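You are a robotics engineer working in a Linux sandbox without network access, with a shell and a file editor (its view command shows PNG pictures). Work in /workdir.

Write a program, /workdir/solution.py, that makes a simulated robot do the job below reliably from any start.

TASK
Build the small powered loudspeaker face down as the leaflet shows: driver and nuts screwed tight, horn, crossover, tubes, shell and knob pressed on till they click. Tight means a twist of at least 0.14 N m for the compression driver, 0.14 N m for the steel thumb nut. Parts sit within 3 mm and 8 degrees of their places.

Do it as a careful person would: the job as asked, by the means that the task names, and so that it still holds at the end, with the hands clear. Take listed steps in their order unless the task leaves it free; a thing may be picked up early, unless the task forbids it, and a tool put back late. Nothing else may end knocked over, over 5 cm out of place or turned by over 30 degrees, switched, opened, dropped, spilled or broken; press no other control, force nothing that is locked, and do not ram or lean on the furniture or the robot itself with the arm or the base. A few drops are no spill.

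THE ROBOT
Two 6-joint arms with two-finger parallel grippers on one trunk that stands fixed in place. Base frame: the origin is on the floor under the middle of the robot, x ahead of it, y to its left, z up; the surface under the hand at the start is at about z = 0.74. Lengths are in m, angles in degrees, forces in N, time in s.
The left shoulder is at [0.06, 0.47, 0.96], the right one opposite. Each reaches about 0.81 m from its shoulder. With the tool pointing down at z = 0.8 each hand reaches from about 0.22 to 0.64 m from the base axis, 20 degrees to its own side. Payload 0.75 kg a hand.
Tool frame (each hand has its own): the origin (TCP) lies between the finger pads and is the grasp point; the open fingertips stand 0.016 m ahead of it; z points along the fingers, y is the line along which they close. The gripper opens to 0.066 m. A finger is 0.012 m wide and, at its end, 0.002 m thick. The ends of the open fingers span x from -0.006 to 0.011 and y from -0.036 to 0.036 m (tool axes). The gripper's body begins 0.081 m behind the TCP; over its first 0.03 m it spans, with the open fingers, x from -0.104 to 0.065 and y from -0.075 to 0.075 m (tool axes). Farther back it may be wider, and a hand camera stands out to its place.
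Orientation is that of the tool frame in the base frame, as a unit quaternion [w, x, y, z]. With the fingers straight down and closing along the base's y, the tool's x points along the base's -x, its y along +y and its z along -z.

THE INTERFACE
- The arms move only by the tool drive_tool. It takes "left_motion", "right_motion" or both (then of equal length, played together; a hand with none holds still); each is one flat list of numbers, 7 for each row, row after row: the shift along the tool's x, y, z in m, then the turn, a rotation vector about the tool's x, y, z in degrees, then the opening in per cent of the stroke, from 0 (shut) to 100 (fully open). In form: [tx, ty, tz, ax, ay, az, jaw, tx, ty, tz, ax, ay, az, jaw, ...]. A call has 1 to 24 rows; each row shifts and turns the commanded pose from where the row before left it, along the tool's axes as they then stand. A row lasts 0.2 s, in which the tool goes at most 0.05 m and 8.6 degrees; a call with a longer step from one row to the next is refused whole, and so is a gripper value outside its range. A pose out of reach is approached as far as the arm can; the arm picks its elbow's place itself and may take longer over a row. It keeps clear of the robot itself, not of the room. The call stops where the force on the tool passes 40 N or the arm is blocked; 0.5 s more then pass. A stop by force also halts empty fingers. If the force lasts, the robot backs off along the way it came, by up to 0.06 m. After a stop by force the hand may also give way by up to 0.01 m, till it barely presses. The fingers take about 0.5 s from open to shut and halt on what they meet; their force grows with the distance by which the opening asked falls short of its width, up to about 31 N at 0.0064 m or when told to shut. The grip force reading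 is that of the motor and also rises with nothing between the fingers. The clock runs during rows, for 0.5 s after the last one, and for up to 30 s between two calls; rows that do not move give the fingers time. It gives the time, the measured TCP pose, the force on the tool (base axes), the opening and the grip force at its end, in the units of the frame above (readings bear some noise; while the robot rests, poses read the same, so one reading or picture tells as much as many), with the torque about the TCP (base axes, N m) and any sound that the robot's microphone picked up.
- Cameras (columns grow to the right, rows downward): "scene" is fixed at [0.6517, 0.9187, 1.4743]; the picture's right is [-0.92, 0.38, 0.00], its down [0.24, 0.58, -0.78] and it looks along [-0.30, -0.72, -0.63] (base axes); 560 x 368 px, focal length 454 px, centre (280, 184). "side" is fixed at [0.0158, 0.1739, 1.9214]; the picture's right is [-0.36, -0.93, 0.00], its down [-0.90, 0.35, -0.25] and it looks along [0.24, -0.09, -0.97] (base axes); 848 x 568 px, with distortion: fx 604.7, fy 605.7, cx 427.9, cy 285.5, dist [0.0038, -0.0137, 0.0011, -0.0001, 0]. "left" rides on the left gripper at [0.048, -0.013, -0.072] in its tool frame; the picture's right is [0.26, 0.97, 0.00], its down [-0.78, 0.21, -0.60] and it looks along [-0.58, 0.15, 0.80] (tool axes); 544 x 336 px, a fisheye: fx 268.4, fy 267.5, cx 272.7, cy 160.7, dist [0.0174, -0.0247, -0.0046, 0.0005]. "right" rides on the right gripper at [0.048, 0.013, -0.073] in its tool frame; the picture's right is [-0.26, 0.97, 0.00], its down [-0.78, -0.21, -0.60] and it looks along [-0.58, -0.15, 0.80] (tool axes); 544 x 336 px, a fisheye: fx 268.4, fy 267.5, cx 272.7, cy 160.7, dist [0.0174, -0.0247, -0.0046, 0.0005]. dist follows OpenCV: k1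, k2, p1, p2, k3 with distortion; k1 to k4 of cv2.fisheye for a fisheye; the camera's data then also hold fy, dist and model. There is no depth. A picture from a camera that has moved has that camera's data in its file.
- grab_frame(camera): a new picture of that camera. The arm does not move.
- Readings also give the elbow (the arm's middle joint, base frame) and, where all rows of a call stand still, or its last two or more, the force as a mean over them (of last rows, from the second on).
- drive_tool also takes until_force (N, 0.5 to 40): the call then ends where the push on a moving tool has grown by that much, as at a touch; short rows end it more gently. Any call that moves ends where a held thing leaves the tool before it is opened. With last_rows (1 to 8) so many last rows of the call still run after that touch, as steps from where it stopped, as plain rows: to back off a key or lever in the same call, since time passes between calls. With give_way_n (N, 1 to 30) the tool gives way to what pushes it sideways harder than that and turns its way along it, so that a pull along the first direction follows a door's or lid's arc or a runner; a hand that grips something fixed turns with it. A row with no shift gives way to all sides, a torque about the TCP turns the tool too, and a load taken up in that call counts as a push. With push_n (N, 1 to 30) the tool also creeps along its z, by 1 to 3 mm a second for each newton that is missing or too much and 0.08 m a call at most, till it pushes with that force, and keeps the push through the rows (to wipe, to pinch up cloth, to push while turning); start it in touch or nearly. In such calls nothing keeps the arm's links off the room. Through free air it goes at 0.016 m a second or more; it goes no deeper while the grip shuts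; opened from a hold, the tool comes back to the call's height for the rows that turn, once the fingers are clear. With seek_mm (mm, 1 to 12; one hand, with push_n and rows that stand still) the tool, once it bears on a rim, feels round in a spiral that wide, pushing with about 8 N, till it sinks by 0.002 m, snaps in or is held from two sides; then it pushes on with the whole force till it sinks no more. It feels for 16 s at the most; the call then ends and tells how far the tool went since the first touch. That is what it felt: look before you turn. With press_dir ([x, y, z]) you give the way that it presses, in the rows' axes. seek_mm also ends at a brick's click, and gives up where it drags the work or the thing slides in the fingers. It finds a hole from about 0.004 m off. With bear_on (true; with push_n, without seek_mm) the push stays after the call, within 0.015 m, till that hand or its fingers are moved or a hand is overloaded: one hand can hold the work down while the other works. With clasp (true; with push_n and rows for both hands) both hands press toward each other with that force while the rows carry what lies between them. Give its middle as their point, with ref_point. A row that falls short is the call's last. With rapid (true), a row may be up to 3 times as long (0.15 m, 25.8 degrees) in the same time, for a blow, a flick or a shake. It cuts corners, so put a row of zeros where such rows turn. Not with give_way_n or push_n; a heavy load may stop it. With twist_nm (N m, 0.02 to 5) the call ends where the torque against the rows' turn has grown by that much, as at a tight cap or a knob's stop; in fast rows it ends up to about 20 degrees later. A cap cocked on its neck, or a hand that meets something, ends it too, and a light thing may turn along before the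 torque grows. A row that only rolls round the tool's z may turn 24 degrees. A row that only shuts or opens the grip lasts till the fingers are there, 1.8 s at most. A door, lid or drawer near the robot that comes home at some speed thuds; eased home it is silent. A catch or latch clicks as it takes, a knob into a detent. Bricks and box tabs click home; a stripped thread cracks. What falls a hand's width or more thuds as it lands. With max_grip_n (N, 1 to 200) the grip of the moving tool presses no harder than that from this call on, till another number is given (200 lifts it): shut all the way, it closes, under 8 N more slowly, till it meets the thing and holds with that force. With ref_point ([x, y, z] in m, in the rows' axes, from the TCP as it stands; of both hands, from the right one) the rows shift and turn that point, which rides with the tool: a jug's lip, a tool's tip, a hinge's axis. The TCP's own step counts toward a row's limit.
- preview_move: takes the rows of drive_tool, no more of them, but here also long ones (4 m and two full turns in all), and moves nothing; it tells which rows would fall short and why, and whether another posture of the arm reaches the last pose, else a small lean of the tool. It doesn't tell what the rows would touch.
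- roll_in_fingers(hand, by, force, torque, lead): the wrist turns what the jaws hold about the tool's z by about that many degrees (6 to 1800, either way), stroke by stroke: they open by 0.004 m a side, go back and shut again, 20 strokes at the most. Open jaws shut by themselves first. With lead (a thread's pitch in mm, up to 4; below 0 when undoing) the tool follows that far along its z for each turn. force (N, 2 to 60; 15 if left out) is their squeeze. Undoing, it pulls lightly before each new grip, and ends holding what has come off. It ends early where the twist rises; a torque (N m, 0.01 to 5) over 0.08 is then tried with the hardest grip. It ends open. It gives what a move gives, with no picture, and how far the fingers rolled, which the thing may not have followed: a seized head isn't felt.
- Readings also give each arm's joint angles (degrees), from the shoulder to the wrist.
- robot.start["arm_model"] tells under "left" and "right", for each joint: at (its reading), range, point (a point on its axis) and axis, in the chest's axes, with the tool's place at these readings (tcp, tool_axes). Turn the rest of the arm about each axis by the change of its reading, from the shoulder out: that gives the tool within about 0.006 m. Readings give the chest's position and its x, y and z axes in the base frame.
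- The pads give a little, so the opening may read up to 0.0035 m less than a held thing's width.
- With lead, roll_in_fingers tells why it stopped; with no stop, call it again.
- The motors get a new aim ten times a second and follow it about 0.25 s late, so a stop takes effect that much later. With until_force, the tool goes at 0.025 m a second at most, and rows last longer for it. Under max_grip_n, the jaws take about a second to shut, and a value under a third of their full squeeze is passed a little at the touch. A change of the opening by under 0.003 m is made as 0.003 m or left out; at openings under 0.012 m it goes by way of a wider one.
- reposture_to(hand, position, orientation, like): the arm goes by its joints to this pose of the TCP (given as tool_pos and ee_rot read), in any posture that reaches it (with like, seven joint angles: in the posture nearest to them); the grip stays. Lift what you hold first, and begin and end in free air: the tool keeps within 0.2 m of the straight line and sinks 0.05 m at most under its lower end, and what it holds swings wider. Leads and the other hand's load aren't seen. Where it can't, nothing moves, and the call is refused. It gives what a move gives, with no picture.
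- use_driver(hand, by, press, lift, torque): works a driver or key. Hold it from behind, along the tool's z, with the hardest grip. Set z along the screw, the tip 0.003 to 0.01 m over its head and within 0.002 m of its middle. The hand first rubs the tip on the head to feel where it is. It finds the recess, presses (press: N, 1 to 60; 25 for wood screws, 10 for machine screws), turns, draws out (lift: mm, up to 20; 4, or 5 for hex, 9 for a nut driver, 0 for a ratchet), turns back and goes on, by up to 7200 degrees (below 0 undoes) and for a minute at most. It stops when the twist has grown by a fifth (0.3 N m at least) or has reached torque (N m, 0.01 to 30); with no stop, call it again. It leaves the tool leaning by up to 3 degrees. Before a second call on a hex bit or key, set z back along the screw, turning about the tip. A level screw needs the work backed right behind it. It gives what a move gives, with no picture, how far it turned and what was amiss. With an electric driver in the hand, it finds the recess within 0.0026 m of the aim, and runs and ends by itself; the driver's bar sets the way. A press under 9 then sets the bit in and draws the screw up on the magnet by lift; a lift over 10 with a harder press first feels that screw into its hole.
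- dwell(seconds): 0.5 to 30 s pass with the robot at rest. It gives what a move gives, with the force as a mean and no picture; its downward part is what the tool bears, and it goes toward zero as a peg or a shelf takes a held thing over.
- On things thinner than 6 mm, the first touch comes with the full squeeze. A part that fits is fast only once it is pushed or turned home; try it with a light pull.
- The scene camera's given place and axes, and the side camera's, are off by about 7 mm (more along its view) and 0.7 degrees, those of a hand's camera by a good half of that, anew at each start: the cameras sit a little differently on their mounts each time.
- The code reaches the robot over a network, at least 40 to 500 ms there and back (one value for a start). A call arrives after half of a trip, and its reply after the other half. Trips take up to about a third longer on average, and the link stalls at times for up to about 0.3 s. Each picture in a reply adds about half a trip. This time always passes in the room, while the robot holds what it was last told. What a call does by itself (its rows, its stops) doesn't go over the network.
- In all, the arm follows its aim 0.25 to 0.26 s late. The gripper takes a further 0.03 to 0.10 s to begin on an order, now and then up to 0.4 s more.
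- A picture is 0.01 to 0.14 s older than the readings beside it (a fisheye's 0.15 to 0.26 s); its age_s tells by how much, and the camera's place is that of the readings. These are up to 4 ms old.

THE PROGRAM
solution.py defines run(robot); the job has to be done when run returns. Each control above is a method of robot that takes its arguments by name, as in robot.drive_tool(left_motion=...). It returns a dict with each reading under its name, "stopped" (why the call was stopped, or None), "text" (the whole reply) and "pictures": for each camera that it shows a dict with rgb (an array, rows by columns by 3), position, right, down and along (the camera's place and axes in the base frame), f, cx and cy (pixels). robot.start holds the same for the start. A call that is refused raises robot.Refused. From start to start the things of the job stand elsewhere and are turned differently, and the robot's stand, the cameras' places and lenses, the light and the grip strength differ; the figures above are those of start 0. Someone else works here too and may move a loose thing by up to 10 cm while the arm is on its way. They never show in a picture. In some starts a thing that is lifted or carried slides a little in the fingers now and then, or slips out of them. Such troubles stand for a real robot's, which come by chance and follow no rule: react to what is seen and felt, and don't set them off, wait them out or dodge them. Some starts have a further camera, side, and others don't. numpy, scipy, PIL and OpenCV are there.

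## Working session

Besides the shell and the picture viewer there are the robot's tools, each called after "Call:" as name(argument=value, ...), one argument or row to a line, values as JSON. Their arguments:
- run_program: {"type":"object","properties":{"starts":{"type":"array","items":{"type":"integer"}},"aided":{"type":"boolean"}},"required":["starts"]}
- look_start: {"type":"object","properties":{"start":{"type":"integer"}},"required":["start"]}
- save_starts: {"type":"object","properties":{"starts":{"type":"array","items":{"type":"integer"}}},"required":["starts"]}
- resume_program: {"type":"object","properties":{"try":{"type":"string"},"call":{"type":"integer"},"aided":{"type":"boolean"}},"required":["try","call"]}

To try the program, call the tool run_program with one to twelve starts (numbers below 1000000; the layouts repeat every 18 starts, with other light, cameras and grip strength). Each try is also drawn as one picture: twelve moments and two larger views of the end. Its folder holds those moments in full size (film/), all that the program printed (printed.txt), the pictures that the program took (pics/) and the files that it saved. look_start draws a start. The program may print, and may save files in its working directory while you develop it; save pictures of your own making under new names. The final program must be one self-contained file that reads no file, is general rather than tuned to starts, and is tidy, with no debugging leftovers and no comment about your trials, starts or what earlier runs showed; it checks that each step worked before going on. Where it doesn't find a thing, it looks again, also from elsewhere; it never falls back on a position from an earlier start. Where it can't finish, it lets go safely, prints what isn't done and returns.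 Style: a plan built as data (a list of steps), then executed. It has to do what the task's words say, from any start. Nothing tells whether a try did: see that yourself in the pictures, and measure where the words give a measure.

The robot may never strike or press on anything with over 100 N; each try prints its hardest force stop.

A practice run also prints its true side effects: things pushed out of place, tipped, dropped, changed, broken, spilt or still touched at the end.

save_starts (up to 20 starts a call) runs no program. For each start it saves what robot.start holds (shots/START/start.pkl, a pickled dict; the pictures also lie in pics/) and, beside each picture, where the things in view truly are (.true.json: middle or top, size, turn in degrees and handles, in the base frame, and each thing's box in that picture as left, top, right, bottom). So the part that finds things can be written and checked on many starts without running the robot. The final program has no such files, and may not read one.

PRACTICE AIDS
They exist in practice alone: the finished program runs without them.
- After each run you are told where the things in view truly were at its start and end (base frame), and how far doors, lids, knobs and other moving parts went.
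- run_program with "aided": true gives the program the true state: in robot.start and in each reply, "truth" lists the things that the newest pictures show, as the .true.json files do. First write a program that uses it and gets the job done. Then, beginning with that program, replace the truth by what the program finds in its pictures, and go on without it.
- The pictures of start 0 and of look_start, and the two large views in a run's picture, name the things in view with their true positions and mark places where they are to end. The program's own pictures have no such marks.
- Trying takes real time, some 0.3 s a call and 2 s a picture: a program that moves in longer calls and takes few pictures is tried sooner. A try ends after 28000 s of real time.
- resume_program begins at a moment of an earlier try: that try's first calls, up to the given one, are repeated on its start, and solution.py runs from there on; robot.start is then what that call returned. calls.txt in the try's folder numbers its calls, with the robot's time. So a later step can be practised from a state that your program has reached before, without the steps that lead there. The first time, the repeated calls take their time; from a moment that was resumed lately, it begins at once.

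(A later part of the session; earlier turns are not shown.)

Call:
run_program(
  starts=[128,129,130,131,132,133,134,135],
  aided=true,
)

```text
start 128: the program ran to its end; ended at 1985 s after 1191 calls; force stops 0; side effects: none; picture: runs/030_start128/film.png
truly, at the start (base frame, m): speaker baffle middle [0.5, 0.069, 0.759], turned -91.0 degrees; woofer middle [0.55, -0.16, 0.768], turned -87.0 degrees; amplifier plate middle [0.635, -0.361, 0.756], turned -168.0 degrees; tweeter horn middle [0.387, -0.139, 0.762], turned -86.0 degrees; compression driver middle [0.371, -0.297, 0.754], turned -139.0 degrees; crossover board middle [0.401, -0.423, 0.75], turned -99.0 degrees; red port tube middle [0.247, 0.205, 0.753], turned 17.0 degrees; red port tube middle [0.306, 0.065, 0.753], turned -73.0 degrees; rear shell middle [0.517, 0.45, 0.795], turned -180.0 degrees; steel thumb nut middle [0.296, -0.006, 0.751], turned -39.0 degrees; steel thumb nut middle [0.33, 0.241, 0.751], turned -101.0 degrees; steel thumb nut middle [0.454, 0.302, 0.751], turned -29.0 degrees; steel thumb nut middle [0.329, 0.342, 0.751], turned 172.0 degrees; yellow volume knob middle [0.369, 0.071, 0.748], turned -51.0 degrees
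truly, at the end (base frame, m): speaker baffle middle [0.37, 0.053, 0.759], turned -69.0 degrees; woofer middle [0.345, 0.116, 0.788], turned -69.0 degrees; amplifier plate middle [0.369, 0.053, 0.859], turned -69.0 degrees; tweeter horn middle [0.402, -0.029, 0.783], turned -68.0 degrees; compression driver middle [0.402, -0.029, 0.81], turned -161.0 degrees; crossover board middle [0.379, 0.031, 0.775], turned 112.0 degrees; red port tube middle [0.466, -0.016, 0.788], turned -5.0 degrees; red port tube middle [0.347, -0.063, 0.788], turned 31.0 degrees; rear shell middle [0.375, 0.039, 0.815], turned -69.0 degrees; steel thumb nut middle [0.398, -0.018, 0.868], turned -94.0 degrees; steel thumb nut middle [0.28, 0.145, 0.775], turned -149.0 degrees; steel thumb nut middle [0.41, 0.088, 0.775], turned 146.0 degrees; steel thumb nut middle [0.342, 0.125, 0.868], turned 125.0 degrees; yellow volume knob middle [0.406, 0.029, 0.868], turned -74.0 degrees
truly, parts that move: bench power supply amps knob turns from 0 (shut) to 270 (open) degrees: 0 at the start, 0 to 0 on the way, 0 at the end; bench power supply volts knob turns from 0 (shut) to 270 (open) degrees: 0 at the start, 0 to 0 on the way, 0 at the end; power button slides from 0 (shut) to 2 (open) mm: -0 at the start, -0 to -0 on the way, -0 at the end
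second port tube: the tube does not click
finished

start 129: the program ran to its end; ended at 1927 s after 1105 calls; force stops 0; side effects: none; picture: runs/030_start129/film.png
truly, at the start (base frame, m): speaker baffle middle [0.505, 0.046, 0.759], turned -84.0 degrees; woofer middle [0.578, -0.21, 0.768], turned -85.0 degrees; amplifier plate middle [0.587, -0.415, 0.756], turned 105.0 degrees; tweeter horn middle [0.447, -0.199, 0.762], turned -80.0 degrees; compression driver middle [0.344, -0.31, 0.754], turned 80.0 degrees; crossover board middle [0.407, -0.502, 0.75], turned -120.0 degrees; red port tube middle [0.354, 0.046, 0.753], turned -27.0 degrees; red port tube middle [0.283, -0.04, 0.753], turned -101.0 degrees; rear shell middle [0.428, 0.361, 0.795], turned -2.0 degrees; steel thumb nut middle [0.275, 0.083, 0.751], turned 138.0 degrees; steel thumb nut middle [0.296, 0.195, 0.751], turned 164.0 degrees; steel thumb nut middle [0.309, -0.107, 0.751], turned 106.0 degrees; steel thumb nut middle [0.331, -0.162, 0.751], turned 162.0 degrees; yellow volume knob middle [0.348, -0.22, 0.748], turned -84.0 degrees
truly, at the end (base frame, m): speaker baffle middle [0.426, -0.03, 0.759], turned -76.0 degrees; woofer middle [0.41, 0.037, 0.788], turned -76.0 degrees; amplifier plate middle [0.425, -0.031, 0.859], turned -76.0 degrees; tweeter horn middle [0.447, -0.115, 0.783], turned -76.0 degrees; compression driver middle [0.447, -0.115, 0.81], turned 111.0 degrees; crossover board middle [0.432, -0.053, 0.775], turned 104.0 degrees; red port tube middle [0.388, -0.142, 0.788], turned 43.0 degrees; red port tube middle [0.512, -0.111, 0.788], turned -129.0 degrees; rear shell middle [0.43, -0.044, 0.815], turned -76.0 degrees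; steel thumb nut middle [0.348, 0.072, 0.775], turned 140.0 degrees; steel thumb nut middle [0.436, 0.206, 0.749], turned 164.0 degrees; steel thumb nut middle [0.47, 0.0, 0.775], turned 97.0 degrees; steel thumb nut middle [0.331, -0.162, 0.751], turned 162.0 degrees; yellow volume knob middle [0.348, -0.22, 0.748], turned -84.0 degrees
truly, parts that move: bench power supply amps knob turns from 0 (shut) to 270 (open) degrees: 0 at the start, 0 to 0 on the way, 0 at the end; bench power supply volts knob turns from 0 (shut) to 270 (open) degrees: 0 at the start, 0 to 0 on the way, 0 at the end; power button slides from 0 (shut) to 2 (open) mm: -0 at the start, -0 to -0 on the way, -0 at the end
first port tube: the tube does not click
second port tube: the tube does not click
amplifier plate: the amplifier slipped out of the fingers
first plate nut: the nut slipped out of the fingers
first plate nut: the nut slipped out of the fingers
first plate nut: there is no way to bring the nut
first plate nut: there is no way to bring the nut
first plate nut: there is no way to bring the nut
first plate nut: there is no way to bring the nut
first plate nut: there is no way to bring the nut
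first plate nut: there is no way to bring the nut
crash

start 130: the program ran to its end; ended at 1957 s after 1110 calls; force stops 0; side effects: none; picture: runs/030_start130/film.png
truly, at the start (base frame, m): speaker baffle middle [0.49, 0.13, 0.759], turned -90.0 degrees; woofer middle [0.545, -0.112, 0.768], turned -79.0 degrees; amplifier plate middle [0.536, -0.322, 0.756], turned 165.0 degrees; tweeter horn middle [0.412, -0.101, 0.762], turned 14.0 degrees; compression driver middle [0.289, -0.094, 0.754], turned -97.0 degrees; crossover board middle [0.379, -0.273, 0.75], turned 20.0 degrees; red port tube middle [0.298, -0.251, 0.753], turned 78.0 degrees; red port tube middle [0.333, -0.404, 0.753], turned 46.0 degrees; rear shell middle [0.474, 0.511, 0.795], turned 77.0 degrees; steel thumb nut middle [0.337, 0.278, 0.751], turned -114.0 degrees; steel thumb nut middle [0.304, 0.091, 0.751], turned 121.0 degrees; steel thumb nut middle [0.345, -0.066, 0.751], turned 89.0 degrees; steel thumb nut middle [0.285, -0.162, 0.751], turned -6.0 degrees; yellow volume knob middle [0.356, 0.15, 0.748], turned -1.0 degrees
truly, at the end (base frame, m): speaker baffle middle [0.383, 0.028, 0.759], turned -68.0 degrees; woofer middle [0.357, 0.09, 0.788], turned -158.0 degrees; amplifier plate middle [0.383, 0.029, 0.859], turned -68.0 degrees; tweeter horn middle [0.415, -0.054, 0.783], turned -68.0 degrees; compression driver middle [0.415, -0.054, 0.81], turned -122.0 degrees; crossover board middle [0.391, 0.006, 0.775], turned 112.0 degrees; red port tube middle [0.36, -0.089, 0.788], turned 7.0 degrees; red port tube middle [0.479, -0.041, 0.788], turned -159.0 degrees; rear shell middle [0.388, 0.014, 0.815], turned -68.0 degrees;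 steel thumb nut middle [0.354, 0.1, 0.868], turned 137.0 degrees; steel thumb nut middle [0.423, 0.063, 0.775], turned 102.0 degrees; steel thumb nut middle [0.411, -0.044, 0.868], turned 7.0 degrees; steel thumb nut middle [0.293, 0.119, 0.775], turned 75.0 degrees; yellow volume knob middle [0.42, 0.005, 0.868], turned -99.0 degrees
truly, parts that move: bench power supply volts knob turns from 0 (shut) to 270 (open) degrees: 0 at the start, 0 to 0 on the way, 0 at the end; bench power supply amps knob turns from 0 (shut) to 270 (open) degrees: 0 at the start, 0 to 0 on the way, 0 at the end; power button slides from 0 (shut) to 2 (open) mm: -0 at the start, -0 to -0 on the way, -0 at the end
woofer: the woofer slipped out of the fingers
woofer: the woofer slipped out of the fingers
horn: the horn slipped out of the fingers
finished

start 131: the program ran to its end; ended at 2633 s after 1344 calls; force stops 0; side effects: none; picture: runs/030_start131/film.png
truly, at the start (base frame, m): speaker baffle middle [0.608, 0.085, 0.759], turned -95.0 degrees; woofer middle [0.639, -0.161, 0.768], turned -85.0 degrees; amplifier plate middle [0.7, -0.376, 0.756], turned 146.0 degrees; tweeter horn middle [0.506, -0.206, 0.762], turned -80.0 degrees; compression driver middle [0.505, -0.304, 0.754], turned -114.0 degrees; crossover board middle [0.521, -0.412, 0.75], turned -97.0 degrees; red port tube middle [0.433, -0.041, 0.753], turned 121.0 degrees; red port tube middle [0.507, -0.478, 0.753], turned 64.0 degrees; rear shell middle [0.575, 0.462, 0.795], turned -94.0 degrees; steel thumb nut middle [0.404, 0.111, 0.751], turned -34.0 degrees; steel thumb nut middle [0.471, 0.101, 0.751], turned 177.0 degrees; steel thumb nut middle [0.454, 0.198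, 0.751], turned 131.0 degrees; steel thumb nut middle [0.391, 0.159, 0.751], turned -140.0 degrees; yellow volume knob middle [0.481, -0.127, 0.748], turned 63.0 degrees
truly, at the end (base frame, m): speaker baffle middle [0.405, 0.049, 0.759], turned -86.0 degrees; woofer middle [0.4, 0.116, 0.788], turned -86.0 degrees; amplifier plate middle [0.406, 0.05, 0.859], turned -86.0 degrees; tweeter horn middle [0.411, -0.039, 0.783], turned -86.0 degrees; compression driver middle [0.411, -0.039, 0.81], turned -93.0 degrees; crossover board middle [0.407, 0.025, 0.775], turned -86.0 degrees; red port tube middle [0.348, -0.055, 0.788], turned 51.0 degrees; red port tube middle [0.476, -0.046, 0.788], turned -158.0 degrees; rear shell middle [0.406, 0.034, 0.815], turned -86.0 degrees; steel thumb nut middle [0.454, 0.07, 0.775], turned 127.0 degrees; steel thumb nut middle [0.347, 0.163, 0.775], turned -177.0 degrees; steel thumb nut middle [0.411, -0.028, 0.868], turned 134.0 degrees; steel thumb nut middle [0.4, 0.126, 0.868], turned -160.0 degrees; yellow volume knob middle [0.435, 0.016, 0.868], turned 10.0 degrees
truly, parts that move: bench power supply amps knob turns from 0 (shut) to 270 (open) degrees: 0 at the start, 0 to 0 on the way, 0 at the end; bench power supply volts knob turns from 0 (shut) to 270 (open) degrees: 0 at the start, 0 to 0 on the way, 0 at the end; power button slides from 0 (shut) to 2 (open) mm: -0 at the start, -0 to -0 on the way, -0 at the end
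first port tube: the tube does not click
second port tube: the tube does not click
finished

start 132: the program ran to its end; ended at 2415 s after 1174 calls; force stops 0; side effects: none; picture: runs/030_start132/film.png
truly, at the start (base frame, m): speaker baffle middle [0.49, 0.13, 0.759], turned -90.0 degrees; woofer middle [0.544, -0.11, 0.768], turned -100.0 degrees; amplifier plate middle [0.632, -0.335, 0.756], turned 102.0 degrees; tweeter horn middle [0.409, -0.131, 0.762], turned -90.0 degrees; compression driver middle [0.308, -0.141, 0.754], turned 44.0 degrees; crossover board middle [0.411, -0.229, 0.75], turned -99.0 degrees; red port tube middle [0.342, -0.037, 0.753], turned 87.0 degrees; red port tube middle [0.418, -0.323, 0.753], turned 85.0 degrees; rear shell middle [0.492, 0.517, 0.795], turned 65.0 degrees; steel thumb nut middle [0.288, 0.213, 0.751], turned -173.0 degrees; steel thumb nut middle [0.307, 0.164, 0.751], turned -101.0 degrees; steel thumb nut middle [0.267, 0.167, 0.751], turned -97.0 degrees; steel thumb nut middle [0.295, 0.119, 0.751], turned -179.0 degrees; yellow volume knob middle [0.314, 0.063, 0.748], turned -28.0 degrees
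truly, at the end (base frame, m): speaker baffle middle [0.395, 0.012, 0.759], turned -60.0 degrees; woofer middle [0.361, 0.071, 0.788], turned -150.0 degrees; amplifier plate middle [0.395, 0.013, 0.859], turned -60.0 degrees; tweeter horn middle [0.438, -0.065, 0.783], turned -60.0 degrees; compression driver middle [0.438, -0.065, 0.81], turned 48.0 degrees; crossover board middle [0.407, -0.009, 0.775], turned -61.0 degrees; red port tube middle [0.389, -0.107, 0.788], turned 147.0 degrees; red port tube middle [0.5, -0.044, 0.788], turned -104.0 degrees; rear shell middle [0.402, -0.001, 0.815], turned -60.0 degrees; steel thumb nut middle [0.293, 0.09, 0.775], turned 172.0 degrees; steel thumb nut middle [0.357, 0.079, 0.868], turned -155.0 degrees; steel thumb nut middle [0.43, 0.052, 0.775], turned -3.0 degrees; steel thumb nut middle [0.433, -0.055, 0.868], turned -106.0 degrees; yellow volume knob middle [0.436, -0.005, 0.868], turned -11.0 degrees
truly, parts that move: bench power supply amps knob turns from 0 (shut) to 270 (open) degrees: 0 at the start, 0 to 0 on the way, 0 at the end; bench power supply volts knob turns from 0 (shut) to 270 (open) degrees: 0 at the start, 0 to 0 on the way, 0 at the end; power button slides from 0 (shut) to 2 (open) mm: -0 at the start, -0 to -0 on the way, -0 at the end
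second woofer nut: the nut slipped out of the fingers
first port tube: the tube slipped out of the fingers
volume knob: the knob does not click
finished

start 133: the program ran to its end; ended at 2421 s after 1340 calls; force stops 0; side effects: none; picture: runs/030_start133/film.png
truly, at the start (base frame, m): speaker baffle middle [0.552, 0.135, 0.759], turned -96.0 degrees; woofer middle [0.605, -0.106, 0.768], turned -92.0 degrees; amplifier plate middle [0.602, -0.35, 0.756], turned 130.0 degrees; tweeter horn middle [0.46, -0.092, 0.762], turned 101.0 degrees; compression driver middle [0.323, 0.082, 0.754], turned -116.0 degrees; crossover board middle [0.412, -0.23, 0.75], turned -171.0 degrees; red port tube middle [0.358, -0.085, 0.753], turned 163.0 degrees; red port tube middle [0.401, -0.003, 0.753], turned -19.0 degrees; rear shell middle [0.441, 0.48, 0.795], turned -79.0 degrees; steel thumb nut middle [0.396, 0.081, 0.751], turned -64.0 degrees; steel thumb nut middle [0.409, 0.162, 0.751], turned -57.0 degrees; steel thumb nut middle [0.408, 0.204, 0.751], turned 6.0 degrees; steel thumb nut middle [0.343, 0.259, 0.751], turned -28.0 degrees; yellow volume knob middle [0.334, -0.147, 0.748], turned 97.0 degrees
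truly, at the end (base frame, m): speaker baffle middle [0.389, 0.045, 0.759], turned -88.0 degrees; amplifier plate middle [0.389, 0.044, 0.859], turned -89.0 degrees; tweeter horn middle [0.391, -0.043, 0.783], turned 92.0 degrees; crossover board middle [0.389, 0.021, 0.775], turned 92.0 degrees; red port tube middle [0.328, -0.057, 0.788], turned 29.0 degrees; red port tube middle [0.456, -0.053, 0.788], turned 160.0 degrees; rear shell middle [0.389, 0.03, 0.815], turned -89.0 degrees; steel thumb nut middle [0.391, -0.032, 0.868], turned 88.0 degrees; steel thumb nut middle [0.335, 0.161, 0.775], turned -16.0 degrees; steel thumb nut middle [0.387, 0.122, 0.868], turned -24.0 degrees; yellow volume knob middle [0.416, 0.008, 0.868], turned 83.0 degrees
truly, parts that move: bench power supply amps knob turns from 0 (shut) to 270 (open) degrees: 0 at the start, 0 to 0 on the way, 0 at the end; bench power supply volts knob turns from 0 (shut) to 270 (open) degrees: 0 at the start, 0 to 0 on the way, 0 at the end; power button slides from 0 (shut) to 2 (open) mm: -0 at the start, -0 to -0 on the way, -0 at the end
woofer: the nut slipped out of the fingers
woofer: the nut slipped out of the fingers
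first port tube: the tube does not click
second port tube: the tube is not where it was
finished

start 134: the program ran to its end; ended at 2017 s after 1080 calls; force stops 0; side effects: none; picture: runs/030_start134/film.png
truly, at the start (base frame, m): speaker baffle middle [0.421, 0.038, 0.759], turned -85.0 degrees; woofer middle [0.523, -0.196, 0.768], turned -83.0 degrees; amplifier plate middle [0.579, -0.429, 0.756], turned -178.0 degrees; tweeter horn middle [0.371, -0.174, 0.762], turned 83.0 degrees; compression driver middle [0.278, -0.223, 0.754], turned -90.0 degrees; crossover board middle [0.337, -0.469, 0.75], turned -53.0 degrees; red port tube middle [0.376, -0.27, 0.753], turned -17.0 degrees; red port tube middle [0.253, -0.337, 0.753], turned -144.0 degrees; rear shell middle [0.472, 0.475, 0.795], turned 72.0 degrees; steel thumb nut middle [0.412, 0.246, 0.751], turned 126.0 degrees; steel thumb nut middle [0.275, 0.128, 0.751], turned -107.0 degrees; steel thumb nut middle [0.275, -0.117, 0.751], turned -29.0 degrees; steel thumb nut middle [0.258, -0.024, 0.751], turned 64.0 degrees; yellow volume knob middle [0.244, 0.076, 0.748], turned 172.0 degrees; leaflet middle [0.714, -0.047, 0.873], turned -91.0 degrees
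truly, at the end (base frame, m): speaker baffle middle [0.369, 0.047, 0.759], turned -80.0 degrees; woofer middle [0.358, 0.114, 0.788], turned 10.0 degrees; amplifier plate middle [0.369, 0.046, 0.859], turned -80.0 degrees; tweeter horn middle [0.385, -0.04, 0.783], turned 100.0 degrees; compression driver middle [0.385, -0.04, 0.81], turned -122.0 degrees; crossover board middle [0.374, 0.023, 0.775], turned 100.0 degrees; red port tube middle [0.45, -0.04, 0.788], turned -174.0 degrees; red port tube middle [0.325, -0.063, 0.788], turned -160.0 degrees; rear shell middle [0.372, 0.032, 0.815], turned -79.0 degrees; steel thumb nut middle [0.415, 0.073, 0.775], turned -141.0 degrees; steel thumb nut middle [0.383, -0.029, 0.868], turned -83.0 degrees; steel thumb nut middle [0.355, 0.122, 0.868], turned 82.0 degrees; yellow volume knob middle [0.401, 0.015, 0.868], turned 1.0 degrees
truly, parts that move: bench power supply amps knob turns from 0 (shut) to 270 (open) degrees: 0 at the start, 0 to 0 on the way, 0 at the end; bench power supply volts knob turns from 0 (shut) to 270 (open) degrees: 0 at the start, 0 to 0 on the way, 0 at the end; power button slides from 0 (shut) to 2 (open) mm: -0 at the start, -0 to -0 on the way, -0 at the end
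first port tube: the tube does not click
second port tube: the tube does not click
finished

start 135: the program ran to its end; ended at 2537 s after 1283 calls; force stops 0; side effects: none; picture: runs/030_start135/film.png
truly, at the start (base frame, m): speaker baffle middle [0.509, 0.124, 0.759], turned -94.0 degrees; woofer middle [0.6, -0.11, 0.768], turned -87.0 degrees; amplifier plate middle [0.648, -0.294, 0.756], turned -142.0 degrees; tweeter horn middle [0.408, -0.087, 0.762], turned -98.0 degrees; compression driver middle [0.34, 0.082, 0.754], turned -120.0 degrees; crossover board middle [0.451, -0.347, 0.75], turned -68.0 degrees; red port tube middle [0.45, -0.243, 0.753], turned -145.0 degrees; red port tube middle [0.359, -0.186, 0.753], turned 28.0 degrees; rear shell middle [0.566, 0.518, 0.795], turned -8.0 degrees; steel thumb nut middle [0.313, -0.096, 0.751], turned 54.0 degrees; steel thumb nut middle [0.378, 0.368, 0.751], turned -150.0 degrees; steel thumb nut middle [0.668, 0.138, 0.751], turned 50.0 degrees; steel thumb nut middle [0.352, 0.159, 0.751], turned 45.0 degrees; yellow volume knob middle [0.355, 0.215, 0.748], turned -123.0 degrees
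truly, at the end (base frame, m): speaker baffle middle [0.371, -0.063, 0.759], turned -89.0 degrees; woofer middle [0.37, 0.005, 0.788], turned 91.0 degrees; amplifier plate middle [0.37, -0.063, 0.859], turned -89.0 degrees; tweeter horn middle [0.373, -0.151, 0.783], turned -89.0 degrees; compression driver middle [0.373, -0.151, 0.81], turned 168.0 degrees; crossover board middle [0.372, -0.087, 0.775], turned -89.0 degrees; red port tube middle [0.309, -0.165, 0.788], turned 160.0 degrees; red port tube middle [0.437, -0.162, 0.788], turned -132.0 degrees; rear shell middle [0.371, -0.078, 0.815], turned -89.0 degrees; steel thumb nut middle [0.373, -0.14, 0.868], turned 99.0 degrees; steel thumb nut middle [0.421, -0.044, 0.775], turned 50.0 degrees; steel thumb nut middle [0.37, 0.014, 0.868], turned -7.0 degrees; yellow volume knob middle [0.397, -0.099, 0.868], turned -16.0 degrees
truly, parts that move: bench power supply amps knob turns from 0 (shut) to 270 (open) degrees: 0 at the start, 0 to 0 on the way, 0 at the end; bench power supply volts knob turns from 0 (shut) to 270 (open) degrees: 0 at the start, 0 to 0 on the way, 0 at the end; power button slides from 0 (shut) to 2 (open) mm: -0 at the start, -0 to -0 on the way, -0 at the end
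second woofer nut: the hand has no room to turn the nut
second woofer nut: the fingers did not close on the nut
first port tube: the tube does not click
second port tube: the tube does not click
finished
```

```bash
cd /workdir; ls runs/030_start129 | head -30; grep -n "TROUBLE\|CHECKPOINT\|found\|carry\|way \|struck\|unblock" runs/030_start129/log.txt | tail -50 | cut -c1-330
```

```text
calls.pkl
calls.txt
cp133.pkl
cp241.pkl
cp368.pkl
cp397.pkl
cp431.pkl
cp508.pkl
cp65.pkl
cp656.pkl
cp771.pkl
cp849.pkl
cp93.pkl
cp931.pkl
film
film.png
fit
log.txt
pics
printed.txt
room.png
solution.py
start.pkl
680:carry Leg(right tube tilt 2 from (304.4,-47.6,753.4) yaw 168.8 tilt 90.0 to (436.1,-212.7,753.3) yaw -40.0 tilt 90.0 cost 0.6 last=False)
692:  way [0.46 0.5  0.45 0.44 0.47 0.45 0.44] (269.0,-41.0,784.1) yaw -7.1 tilt 178.1 (280.0,-40.0,801.1) yaw -8.2 tilt 178.1 (280.0,-40.0,808.6) yaw -8.2 tilt 178.1 (407.8,-189.0,808.6) yaw -40.3 tilt 177.9 (407.8,-189.0,783.2) yaw -40.3 tilt 177.9
701:carry Leg(right tube tilt 50 from (434.5,-213.9,753.3) yaw -40.1 tilt 90.0 to (501.7,-53.2,760.1) yaw -76.0 tilt 0.1 cost 12.2 last=True)
713:  way [1.44 1.58 1.38 2.61 1.11 1.18 1.41] (426.4,-208.5,782.1) yaw 139.8 tilt 130.5 (426.4,-208.5,867.3) yaw 139.8 tilt 130.5 (480.0,-160.0,867.3) yaw -83.0 tilt 139.8 (480.0,-160.0,804.7) yaw -83.0 tilt 139.8 (480.0,-160.0,850.4) yaw -83.0 tilt 139.8 (503.5,-60.4,850.4) yaw -76.7 tilt 139.8 (503.5,-60.4,833.0) yaw -76.7 ti
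773:TROUBLE first port tube the tube does not click
797:carry Leg(right tube tilt 40 from (503.2,-53.1,814.9) yaw 121.4 tilt 179.9 to (440.2,-272.9,753.3) yaw -80.0 tilt 90.0 cost 10.4 last=False)
807:  way [0.53 0.69 0.58 0.73 0.63 1.01 0.56] (504.2,-59.8,827.4) yaw -75.1 tilt 139.8 (504.2,-59.8,879.1) yaw -75.1 tilt 139.8 (441.8,-282.2,879.1) yaw -79.7 tilt 130.0 (441.8,-282.2,781.1) yaw -79.7 tilt 130.0
817:carry Leg(right tube tilt 42 from (437.3,-275.0,753.4) yaw -80.4 tilt 90.0 to (503.1,-52.9,760.1) yaw -75.9 tilt 0.1 cost 13.7 last=True)
831:  way [1.09 1.34 1.1  1.77 0.95 1.48 1.36] (447.1,-318.9,783.4) yaw 99.4 tilt 137.8 (447.1,-318.9,881.4) yaw 99.4 tilt 137.8 (500.0,-100.0,881.4) yaw -78.2 tilt 132.5 (500.0,-100.0,832.6) yaw -78.2 tilt 132.5 (500.0,-100.0,849.4) yaw -78.2 tilt 132.5 (505.0,-60.7,849.4) yaw -75.7 tilt 132.5 (505.0,-60.7,832.8) yaw -75.7 tilt
875:CHECKPOINT 656 second port tube
877:carry Leg(right tube tilt 50 from (443.0,-380.1,753.3) yaw 60.5 tilt 90.0 to (378.8,-84.4,759.9) yaw 149.2 tilt 0.1 cost 8.3 last=True)
887:  way [1.98 3.1  2.77 3.42 1.62 1.36 1.22] (439.5,-388.0,781.5) yaw -119.3 tilt 130.2 (439.5,-388.0,866.0) yaw -119.3 tilt 130.2 (480.0,-200.0,866.0) yaw 129.2 tilt 139.9 (480.0,-200.0,849.0) yaw 129.2 tilt 139.9 (480.0,-200.0,853.2) yaw 129.2 tilt 139.9 (372.2,-80.3,853.2) yaw 147.8 tilt 139.9 (372.2,-80.3,832.5) yaw 147.8 
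952:TROUBLE second port tube the tube does not click
974:carry Leg(right tube tilt 40 from (379.3,-83.7,815.3) yaw 77.3 tilt 179.8 to (416.2,-261.2,753.3) yaw -60.0 tilt 90.0 cost 7.5 last=False)
984:  way [2.99 2.64 1.7  3.15 3.12 2.77 2.99] (371.6,-79.9,826.4) yaw 148.2 tilt 139.8 (371.6,-79.9,842.4) yaw 148.2 tilt 139.8 (440.0,-220.0,848.9) yaw 130.1 tilt 139.8 (440.0,-220.0,899.5) yaw 130.1 tilt 139.8 (421.2,-269.9,899.5) yaw -59.7 tilt 130.1 (421.2,-269.9,782.5) yaw -59.7 tilt 130.1
995:carry Leg(right tube tilt 50 from (416.9,-263.1,753.4) yaw -60.0 tilt 90.0 to (379.4,-83.7,759.9) yaw 149.2 tilt 0.1 cost 9.0 last=True)
1007:  way [0.71 0.85 1.06 0.69 0.81 0.88 0.67] (440.0,-302.4,782.0) yaw 118.8 tilt 130.2 (440.0,-302.4,865.6) yaw 118.8 tilt 130.2 (460.0,-220.0,865.6) yaw 130.2 tilt 139.8 (460.0,-220.0,848.5) yaw 130.2 tilt 139.8 (373.7,-80.4,849.1) yaw 149.3 tilt 139.8 (373.7,-80.4,832.7) yaw 149.3 tilt 139.8
1031:CHECKPOINT 771 rear shell
1033:carry Leg(left nut tilt 0 from (291.7,193.2,740.1) yaw -0.0 tilt 0.0 to (460.0,510.0,740.0) yaw -90.0 tilt 0.0 cost 0.4 last=False)
1045:  way [1.43 0.92 1.1  1.25 1.08 1.49 1.63] (294.3,193.0,787.7) yaw -157.3 tilt 179.9 (294.3,193.0,803.7) yaw -157.3 tilt 179.9 (420.0,200.0,805.7) yaw -144.4 tilt 179.9 (420.0,200.0,885.4) yaw -144.4 tilt 179.9 (459.9,506.7,885.4) yaw -125.3 tilt 179.9 (459.9,506.7,787.6) yaw -125.3 tilt 179.9
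1055:carry Leg(left shell tilt 0 from (408.5,362.3,740.2) yaw -2.1 tilt 0.0 to (417.2,28.7,759.8) yaw -75.8 tilt 0.1 cost 0.4 last=True)
1132:CHECKPOINT 849 amplifier plate
1134:carry Leg(right amplifier tilt 0 from (584.1,-418.1,740.4) yaw 105.3 tilt 0.2 to (490.0,-420.0,740.0) yaw 90.0 tilt 0.0 cost 0.2 last=False)
1155:carry Leg(right amplifier tilt 32 from (490.4,-419.8,740.1) yaw 89.9 tilt 0.0 to (439.7,29.5,841.8) yaw -78.0 tilt 0.1 cost 5.1 last=True)
1163:TROUBLE amplifier plate the amplifier slipped out of the fingers
1180:found amplifier (489.4,-420.0,740.0) yaw 90.2 tilt 0.0
1196:carry Leg(right amplifier tilt 32 from (490.6,-420.5,740.1) yaw 90.3 tilt 0.0 to (441.1,29.2,841.8) yaw -78.1 tilt 0.2 cost 5.3 last=True)
1237:CHECKPOINT 931 first plate nut
1239:carry Leg(left nut tilt 0 from (460.6,508.5,740.0) yaw -90.0 tilt 0.0 to (425.2,105.3,856.7) yaw -48.1 tilt 0.1 cost 0.1 last=True)
1249:TROUBLE first plate nut the nut slipped out of the fingers
1265:found nut (457.2,511.3,750.5) yaw -148.3 tilt 90.0
1281:carry Leg(left nut tilt 2 from (456.5,510.9,750.5) yaw -148.2 tilt 90.0 to (406.6,457.1,750.5) yaw -40.0 tilt 90.0 cost 0.6 last=False)
1294:  way [0.16 0.16 0.23 0.2  0.2  0.18 0.18] (441.3,501.3,779.8) yaw -141.7 tilt 178.4 (422.1,443.5,778.3) yaw -40.5 tilt 166.7
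1303:carry Leg(left nut tilt 42 from (407.2,462.0,750.5) yaw -40.3 tilt 90.0 to (424.3,104.6,856.6) yaw -122.9 tilt 0.1 cost 8.6 last=True)
1313:  way [1.13 1.16 1.3  1.46 0.79 0.91 0.94] (422.2,441.7,776.5) yaw -39.2 tilt 137.5 (422.2,441.7,837.9) yaw -39.2 tilt 137.5 (440.0,220.0,837.9) yaw -116.1 tilt 144.7 (440.0,220.0,786.6) yaw -116.1 tilt 144.7 (440.0,220.0,905.5) yaw -116.1 tilt 144.7 (426.2,107.2,917.9) yaw -127.5 tilt 144.7
1316:TROUBLE first plate nut the nut slipped out of the fingers
1333:found nut (432.4,206.3,740.0) yaw -0.0 tilt 0.0
1351:unblock nut first plate nut
1367:unblock nut first plate nut
1368:TROUBLE first plate nut there is no way to bring the nut
1387:unblock nut first plate nut
1388:TROUBLE first plate nut there is no way to bring the nut
1410:unblock nut first plate nut
1411:TROUBLE first plate nut there is no way to bring the nut
1433:unblock nut first plate nut
1434:TROUBLE first plate nut there is no way to bring the nut
1452:unblock nut first plate nut
1453:TROUBLE first plate nut there is no way to bring the nut
1471:unblock nut first plate nut
1472:TROUBLE first plate nut there is no way to bring the nut
```

View /workdir/runs/030_start129/film.png

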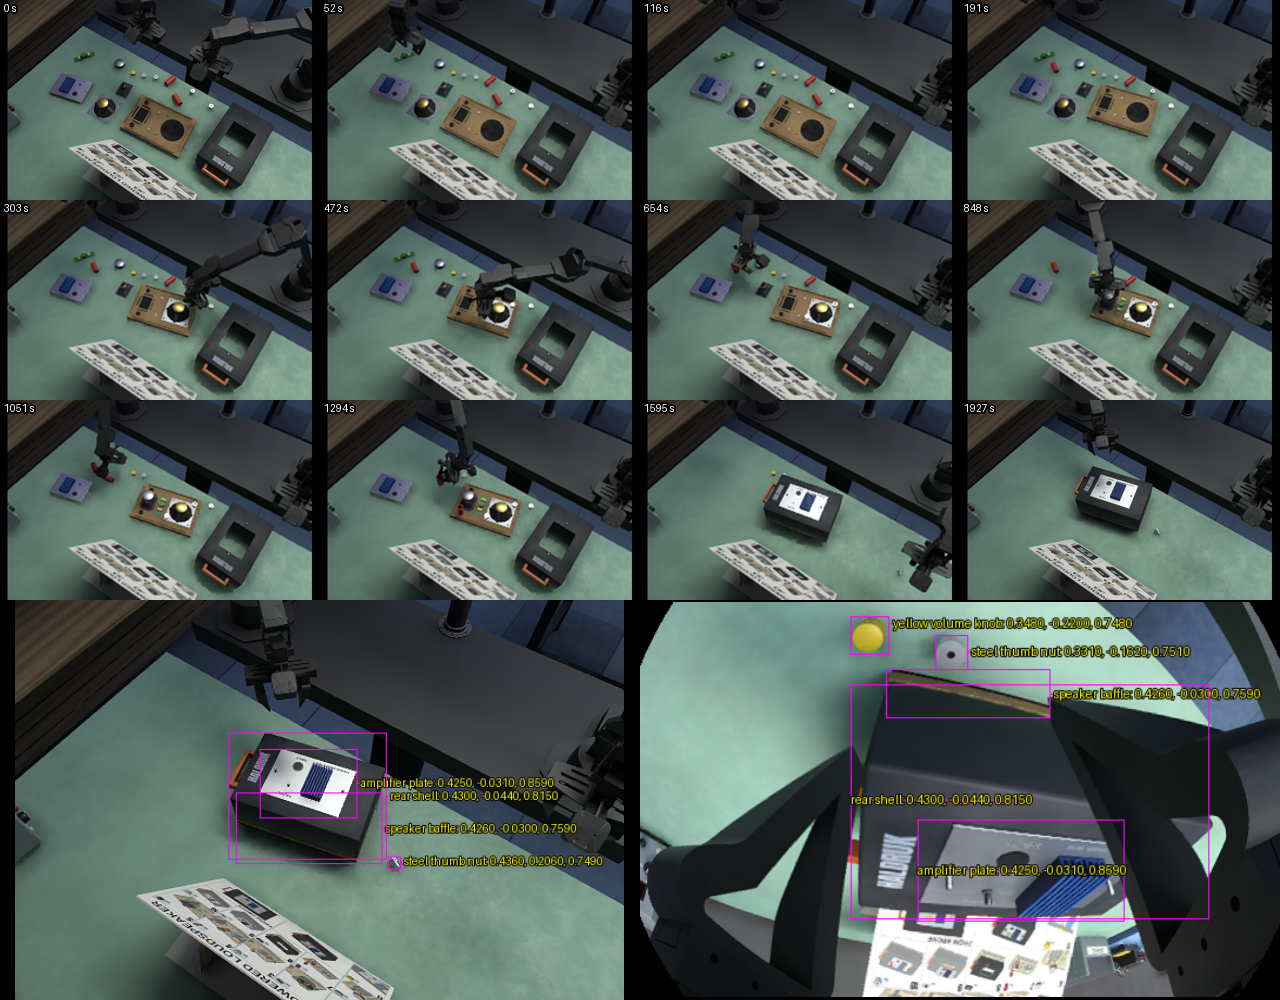

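```bash
cd /workdir; sed -n 1300,1400p runs/030_start129/log.txt | cut -c1-260
```

```text
  #979 t=1657.4 drive_tool {'left_motion': 1, 'max_grip_n': 200} pos=[0.4286, 0.4407, 0.7564] F=[-0.7, 0.3, -0.4] M=[-0.01, 0.02, 0.03] w=0.0315 g=0.1  
  #980 t=1659.2 drive_tool {'left_motion': 6} pos=[0.4342, 0.4339, 0.8001] F=[0.3, 0.4, -2.1] M=[-0.02, -0.04, 0.02] w=0.0315 g=0.1  
  #981 look left 0.1s nut:0.49/33[-1,4,2 tilt 90/77]
carry Leg(left nut tilt 42 from (407.2,462.0,750.5) yaw -40.3 tilt 90.0 to (424.3,104.6,856.6) yaw -122.9 tilt 0.1 cost 8.6 last=True)
  #982 t=1662.3 drive_tool {'left_motion': 8} pos=[0.4685, 0.4148, 0.8074] F=[-3.0, 0.6, 0.8] M=[-0.02, -0.03, -0.01] w=0.0393 g=0.0  
  #983 look left 0.1s nut:0.62/49[-4,-1,2 tilt 90/77]
  #984 t=1664.1 drive_tool {'left_motion': 5} pos=[0.4466, 0.4277, 0.7758] F=[3.7, -1.2, -0.5] M=[0.04, 0.04, -0.02] w=0.0393 g=0.0  
  #985 look left 0.0s nut:0.56/64[-4,-1,1 tilt 90/77]
  #986 t=1666.0 drive_tool {'left_motion': 6} pos=[0.4297, 0.4407, 0.7537] F=[0.8, -0.2, -0.1] M=[0.01, 0.06, 0.0] w=0.0393 g=0.0  
  #987 t=1666.9 drive_tool {'left_motion': 1, 'max_grip_n': 200} pos=[0.4294, 0.4411, 0.7533] F=[0.4, -0.1, 2.6] M=[-0.02, -0.02, -0.04] w=0.0186 g=32.9  
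  #988 t=1668.3 drive_tool {'left_motion': 4} pos=[0.4283, 0.4412, 0.7741] F=[2.1, -0.2, -1.8] M=[0.01, -0.04, 0.0] w=0.0186 g=33.2  
  #989 look left 0.1s nut:0.83/69[-5,0,0 tilt 78/77]
seat left first plate nut (-77.0,0.0,97.0) yaw -45.0 tilt 0.0
  way [1.13 1.16 1.3  1.46 0.79 0.91 0.94] (422.2,441.7,776.5) yaw -39.2 tilt 137.5 (422.2,441.7,837.9) yaw -39.2 tilt 137.5 (440.0,220.0,837.9) yaw -116.1 tilt 144.7 (440.0,220.0,786.6) yaw -116.1 tilt 144.7 (440.0,220.0,905.5) yaw -116.1 tilt 144.7 (426.2,10
  #990 t=1675.0 drive_tool {'left_motion': 24} pos=[0.4386, 0.2212, 0.8204] F=[-0.1, 0.9, 0.1] M=[0.01, 0.06, 0.01] w=0.0186 g=33.1  
  #991 t=1676.6 drive_tool {'left_motion': 18} pos=[0.4388, 0.2203, 0.8286] F=[-0.6, -0.5, -0.7] M=[-0.06, -0.03, 0.01] w=0.0 g=22.9 STOP stopped in row 5 (left hand): the held thing left the tool; the commanded pose is now the measured one 
TROUBLE first plate nut the nut slipped out of the fingers
release 
  #992 t=1677.5 drive_tool {'left_motion': 1, 'max_grip_n': 200} pos=[0.4387, 0.2203, 0.8288] F=[-0.8, 0.0, -0.3] M=[-0.02, 0.0, 0.04] w=0.0131 g=0.1  
  #993 t=1678.3 drive_tool {'left_motion': 1} pos=[0.4402, 0.2201, 0.8307] F=[1.7, -0.4, 0.1] M=[0.01, 0.0, -0.03] w=0.0131 g=0.2  
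  #994 t=1679.9 drive_tool {'left_motion': 5} pos=[0.4478, 0.2344, 0.8595] F=[-0.4, 0.5, -2.0] M=[-0.01, -0.06, 0.02] w=0.0131 g=0.0  
  #995 t=1681.5 drive_tool {'left_motion': 5} pos=[0.4482, 0.2342, 0.9145] F=[0.7, 0.9, -1.7] M=[-0.02, -0.01, -0.02] w=0.0131 g=0.1  
take_stock _
  #996 t=1686.4 drive_tool {'left_motion': 21} pos=[0.4207, 0.2099, 0.9347] F=[-1.5, 1.6, -1.1] M=[0.02, -0.03, -0.07] w=0.066 g=0.1  
  #997 look left 0.5s baff:0.39/213[-3,-2,-0,-0d] shel:0.82/164[-3,-2,-0,-0d] ampl:0.90/84[-4,-2,-0,-0d]
  #998 t=1689.4 drive_tool {'left_motion': 9} pos=[0.3913, 0.2521, 0.884] F=[2.2, -2.1, 0.0] M=[0.05, 0.01, 0.05] w=0.066 g=0.0  
  #999 look left 0.5s baff:0.80/251[-3,-2,-0,-0d] shel:0.79/285[-3,-2,-0,-0d] ampl:0.87/65[-3,-2,-0,-0d]
  #1000 t=1695.3 drive_tool {'left_motion': 23} pos=[0.4736, 0.2681, 0.8559] F=[-2.5, 0.3, 1.4] M=[-0.01, 0.01, -0.06] w=0.066 g=0.0  
  #1001 look left 0.1s baff:0.76/317[-3,-2,-0,-0d] shel:0.83/142[-3,-2,-0,-0d]
  candidate nut 0.81 0.46 (434.7,207.6,762.0) yaw -90.0 tilt 180.0
  candidate nut 0.82 0.47 (435.0,217.7,750.5) yaw -93.6 tilt 90.0
  candidate nut 0.86 0.45 (432.4,206.3,740.0) yaw -0.0 tilt 0.0
  candidate nut 0.73 0.3 (505.3,114.1,865.5) yaw 119.7 tilt 90.0
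found nut (432.4,206.3,740.0) yaw -0.0 tilt 0.0
  #1002 t=1701.2 drive_tool {'left_motion': 16} pos=[0.431, 0.1995, 0.8896] F=[-1.2, 0.4, 0.5] M=[-0.01, 0.02, 0.05] w=0.066 g=0.0  
  #1003 look left 0.4s baff:0.76/44[-3,-2,-0,-0d] shel:0.80/106[-3,-2,-0,-0d] ampl:0.83/47[-3,-2,-0,-0d] nut:0.39/21[-4,-0,2 tilt 0/77]
  #1004 t=1704.7 drive_tool {'left_motion': 12} pos=[0.4011, 0.2304, 0.8635] F=[0.8, -0.9, 1.4] M=[0.06, 0.0, 0.02] w=0.066 g=0.1  
  #1005 look left 0.6s baff:0.79/306[-3,-2,-0,-0d] shel:0.81/356[-3,-3,-0,-0d] ampl:0.83/84[-3,-2,-0,-0d] nut:0.34/31[-4,-0,2 tilt 0/77]
  rests nut [-10. -15. -18. -10.  -1. -13. -16. -11. -10. -18. -16.  -2.   5. -15. -15. -13. -10. -10.]
  #1005 look left 0.4s baff:0.76/44[-3,-2,-0,-0d] shel:0.80/107[-3,-3,-0,-0d] ampl:0.85/47[-3,-2,-0,-0d] nut:0.47/19[-3,-1,1 tilt 90/77]
  #1005 look left 0.6s baff:0.80/299[-3,-2,-0,-0d] shel:0.82/356[-3,-3,-0,-0d] ampl:0.83/84[-3,-2,0,-0d] nut:0.54/25[-3,-0,0 tilt 90/77]
  #1006 t=1710.2 drive_tool {'left_motion': 10} pos=[0.3636, 0.1184, 0.9733] F=[-1.9, 1.9, -0.2] M=[0.0, 0.0, -0.03] w=0.066 g=0.0  
  #1007 look left 1.0s shel:0.95/457[-4,-2,-0,-0d] ampl:0.87/187[-5,-2,0,-0d] nut:0.46/14[-3,-0,0 tilt 90/77] nut:0.92/18[-4,-3,0] knob:0.84/13[-4,-2,0]
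  #1008 t=1713.7 drive_tool {'left_motion': 9} pos=[0.3309, 0.1708, 0.9092] F=[1.3, -2.4, 0.2] M=[0.05, 0.0, 0.0] w=0.066 g=0.1  
  #1009 look left 0.6s baff:0.65/308[-4,-2,-0,-0d] shel:0.83/379[-4,-3,-0,-0d] ampl:0.74/263[-4,-2,0,-0d] nut:0.42/17[-3,-1,0 tilt 90/77]
  #1010 t=1717.5 drive_tool {'left_motion': 12} pos=[0.3359, 0.4433, 1.0391] F=[0.3, 0.4, -1.4] M=[0.01, -0.01, 0.01] w=0.066 g=0.0  
  #1011 t=1721.1 drive_tool {'right_motion': 15} pos=[0.3201, -0.0482, 0.9647] F=[-2.2, -2.9, -1.1] M=[0.05, -0.02, 0.02] w=0.0655 g=0.0  
  #1012 look right 0.5s baff:0.59/294[-3,-2,-0,-0d] shel:0.83/454[-3,-2,-0,-0d] ampl:0.79/120[-3,-2,0,-0d] nut:0.71/21[-3,-3,0] knob:0.80/16[-4,-3,0]
  #1013 t=1724.8 drive_tool {'right_motion': 12} pos=[0.4374, -0.0928, 0.9212] F=[-3.6, -2.0, -0.7] M=[0.01, -0.02, 0.05] w=0.0655 g=0.1  
  #1014 look right 0.4s shel:0.88/301[-3,-2,-0,-0d] ampl:0.86/109[-4,-2,0,-0d]
fit first plate nut
unblock nut first plate nut
restation first plate nut nut
drag Leg(right baffle tilt 32 from (440.7,29.2,739.8) yaw -78.1 tilt 0.1 to (428.7,-45.8,739.8) yaw -78.1 tilt 0.1 cost 4.3 last=True)
  #1015 t=1736.3 drive_tool {'right_motion': 24} pos=[0.3877, -0.1686, 0.9285] F=[-1.3, -1.9, -0.2] M=[-0.02, -0.01, -0.07] w=0.0614 g=0.0  
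  #1016 t=1741.0 drive_tool {'right_motion': 21} pos=[0.3961, 0.0441, 0.9335] F=[-0.7, -3.7, -1.1] M=[0.03, -0.02, -0.01] w=0.0614 g=0.0  
  #1017 look right 0.5s shel:0.90/222[-3,-2,-0,-0d] ampl:0.86/228[-4,-2,0,-0d]
  #1018 t=1743.2 drive_tool {'right_motion': 5} pos=[0.4177, 0.0436, 0.8995] F=[-1.9, -3.6, -0.7] M=[-0.02, 0.0, -0.05] w=0.0614 g=0.2  
  #1019 look right 0.6s shel:0.80/238[-3,-2,-0,-0d] ampl:0.83/284[-4,-2,0,-0d]
  #1020 t=1745.7 drive_tool {'right_motion': 6} pos=[0.4331, 0.0511, 0.8753] F=[-1.9, -3.7, -0.9] M=[-0.03, 0.0, -0.05] w=0.0614 g=0.1  
  #1021 t=1746.7 drive_tool {'right_motion': 2} pos=[0.4332, 0.0502, 0.8758] F=[0.8, 1.5, -0.4] M=[0.01, -0.04, 0.01] w=0.0614 g=0.2  
  #1022 t=1748.2 drive_tool {'right_motion': 1, 'max_grip_n': 200} pos=[0.4337, 0.0496, 0.8758] F=[0.9, 3.8, 0.0] M=[-0.1, -0.01, -0.03] w=0.0435 g=33.0  
  #1023 t=1751.5 drive_tool {'right_motion': 14} pos=[0.413, -0.0143, 0.8762] F=[2.3, 10.3, 0.1] M=[-0.4, 0.06, 0.08] w=0.0435 g=33.3  
let_go: held vs anchor [0.  0.  0.4 0.5 0.5 2.6]
  #1024 t=1752.5 drive_tool {'right_motion': 1, 'max_grip_n': 200} pos=[0.4169, -0.0198, 0.8751] F=[1.5, 5.7, -2.0] M=[-0.08, 0.03, 0.05] w=0.0573 g=2.0  
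  #1025 t=1754.3 drive_tool {'right_motion': 6} pos=[0.3992, -0.0302, 0.9099] F=[1.2, 3.1, -0.6] M=[0.01, 0.0, -0.02] w=0.0566 g=0.2  
  #1026 look right 1.1s shel:0.57/281[-5,-6,-0,1d] ampl:0.81/229[-4,-2,0,1d]
unblock nut first plate nut
TROUBLE first plate nut there is no way to bring the nut
release 
  #1027 t=1759.2 drive_tool {'right_motion': 5} pos=[0.3831, -0.0337, 0.9359] F=[1.9, 2.8, -0.6] M=[0.0, -0.05, 0.0] w=0.0566 g=0.0  
  #1028 t=1760.4 drive_tool {'right_motion': 3} pos=[0.3831, -0.0341, 0.9464] F=[0.0, -1.2, -1.4] M=[0.01, -0.01, -0.03] w=0.0566 g=0.1  
take_stock _
  #1029 t=1766.0 drive_tool {'right_motion': 24} pos=[0.2988, -0.3581, 1.0069] F=[1.8, 1.6, 0.5] M=[-0.02, 0.01, 0.05] w=0.0566 g=0.0  
  #1030 t=1769.2 drive_tool {'right_motion': 13} pos=[0.3332, -0.4345, 1.0374] F=[-0.1, 0.5, -0.8] M=[0.01, 0.05, 0.03] w=0.0566 g=0.0  
  #1031 t=1773.2 drive_tool {'left_motion': 17} pos=[0.3511, -0.0187, 0.9181] F=[-2.2, 2.6, -0.4] M=[-0.02, -0.03, -0.01] w=0.066 g=0.0  
  #1032 look left 0.6s shel:0.78/335[-5,-5,-0,1d] ampl:0.67/339[-3,-2,0,0d] nut:0.87/21[-4,-4,0] nut:0.59/21[-3,-0,0 tilt 90/77] knob:0.80/24[-4,-3,0]
  #1033 t=1775.9 drive_tool {'left_motion': 6} pos=[0.3063, 0.064, 0.9674] F=[1.7, -3.6, 0.1] M=[-0.05, -0.03, -0.07] w=0.066 g=0.1  
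  #1034 look left 1.1s baff:0.42/140[-3,-1,-0,0d] shel:0.89/272[-3,-3,-0,0d] ampl:0.37/184[-2,1,0,0d] nut:0.58/8[-3,-0,0 tilt 90/77] nut:0.87/19[-4,-4,0] knob:0.84/15[-4,-3,0]
  #1035 t=1780.0 drive_tool {'left_motion': 11} pos=[0.3915, 0.0642, 0.9218] F=[-1.2, 2.3, 0.2] M=[0.01, -0.04, -0.03] w=0.066 g=0.0  
  #1036 look left 0.4s shel:0.84/155[-4,-3,-0,0d] ampl:0.78/175[-2,0,0,0d] nut:0.53/26[-3,-0,0 tilt 90/77]
  #1037 t=1784.2 drive_tool {'left_motion': 15} pos=[0.3327, 0.4403, 1.0377] F=[2.3, -1.1, 1.5] M=[-0.02, -0.03, -0.01] w=0.066 g=0.0  
  #1038 t=1787.4 drive_tool {'right_motion': 13} pos=[0.3465, -0.1096, 0.9711] F=[-2.2, -2.2, -1.2] M=[-0.02, -0.04, 0.04] w=0.0655 g=0.1  
  #1039 look right 0.5s shel:0.73/298[-4,-3,-0,0d] ampl:0.61/178[-2,-0,0,0d] nut:0.79/17[-4,-4,0] knob:0.82/16[-4,-3,0]
  #1040 t=1790.5 drive_tool {'right_motion': 9} pos=[0.2981, -0.1571, 0.9067] F=[1.2, 1.5, -0.4] M=[0.0, 0.05, -0.01] w=0.0655 g=0.1  
  #1041 look right 0.6s baff:0.85/363[-3,-1,-0,0d] shel:0.76/368[-3,-3,-0,1d] ampl:0.58/213[-2,0,-0,0d] nut:0.61/25[-3,-3,0] knob:0.81/28[-4,-3,0]
fit first plate nut
unblock nut first plate nut
TROUBLE first plate nut there is no way to bring the nut
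release 
  #1042 t=1795.8 drive_tool {'right_motion': 5} pos=[0.2935, -0.16, 0.9352] F=[0.0, 0.7, -1.7] M=[0.03, -0.02, 0.0] w=0.0655 g=0.0  
  #1043 t=1797.0 drive_tool {'right_motion': 3} pos=[0.2934, -0.1601, 0.9454] F=[0.1, 1.1, -1.4] M=[-0.02, -0.03, -0.05] w=0.0655 g=0.1  
take_stock _
  #1044 t=1799.1 drive_tool {'right_motion': 7} pos=[0.3747, -0.0438, 0.9278] F=[-2.3, -2.9, -1.4] M=[0.04, -0.04, 0.02] w=0.0655 g=0.0  
  #1045 look right 0.6s shel:0.69/293[-4,-3,-0,1d] ampl:0.79/319[-2,-0,-0,0d] nut:0.25/9[-4,-4,0] knob:0.24/20[-4,-3,0]
  #1046 t=1802.1 drive_tool {'right_motion': 7} pos=[0.3197, -0.152, 0.8899] F=[-0.1, 2.1, -1.4] M=[0.0, -0.03, -0.01] w=0.0655 g=0.0  
  #1047 look right 0.6s baff:0.57/340[-3,-2,-0,1d] shel:0.69/414[-3,-3,-0,1d] ampl:0.73/76[-2,-0,-0,0d] nut:0.76/21[-4,-4,0] knob:0.83/27[-4,-3,0]
  #1048 t=1805.3 drive_tool {'right_motion': 9} pos=[0.2894, -0.1778, 0.8592] F=[2.2, 1.4, -0.3] M=[-0.01, 0.02, -0.03] w=0.0655 g=0.1  
  #1049 look right 0.6s baff:0.65/146[-3,-1,-0,0d] shel:0.60/378[-3,-3,-0,0d] ampl:0.73/185[-2,-0,-0,0d] nut:0.74/31[-4,-3,0] knob:0.78/29[-4,-3,0]
  #1050 t=1809.1 drive_tool {'right_motion': 12} pos=[0.3344, -0.4338, 1.0357] F=[-1.2, 0.5, -1.4] M=[-0.03, -0.02, -0.02] w=0.0655 g=0.0  
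  #1051 t=1812.8 drive_tool {'left_motion': 15} pos=[0.3074, 0.0501, 0.967] F=[-1.6, 3.7, -0.7] M=[-0.03, 0.0, 0.0] w=0.066 g=0.0  
```

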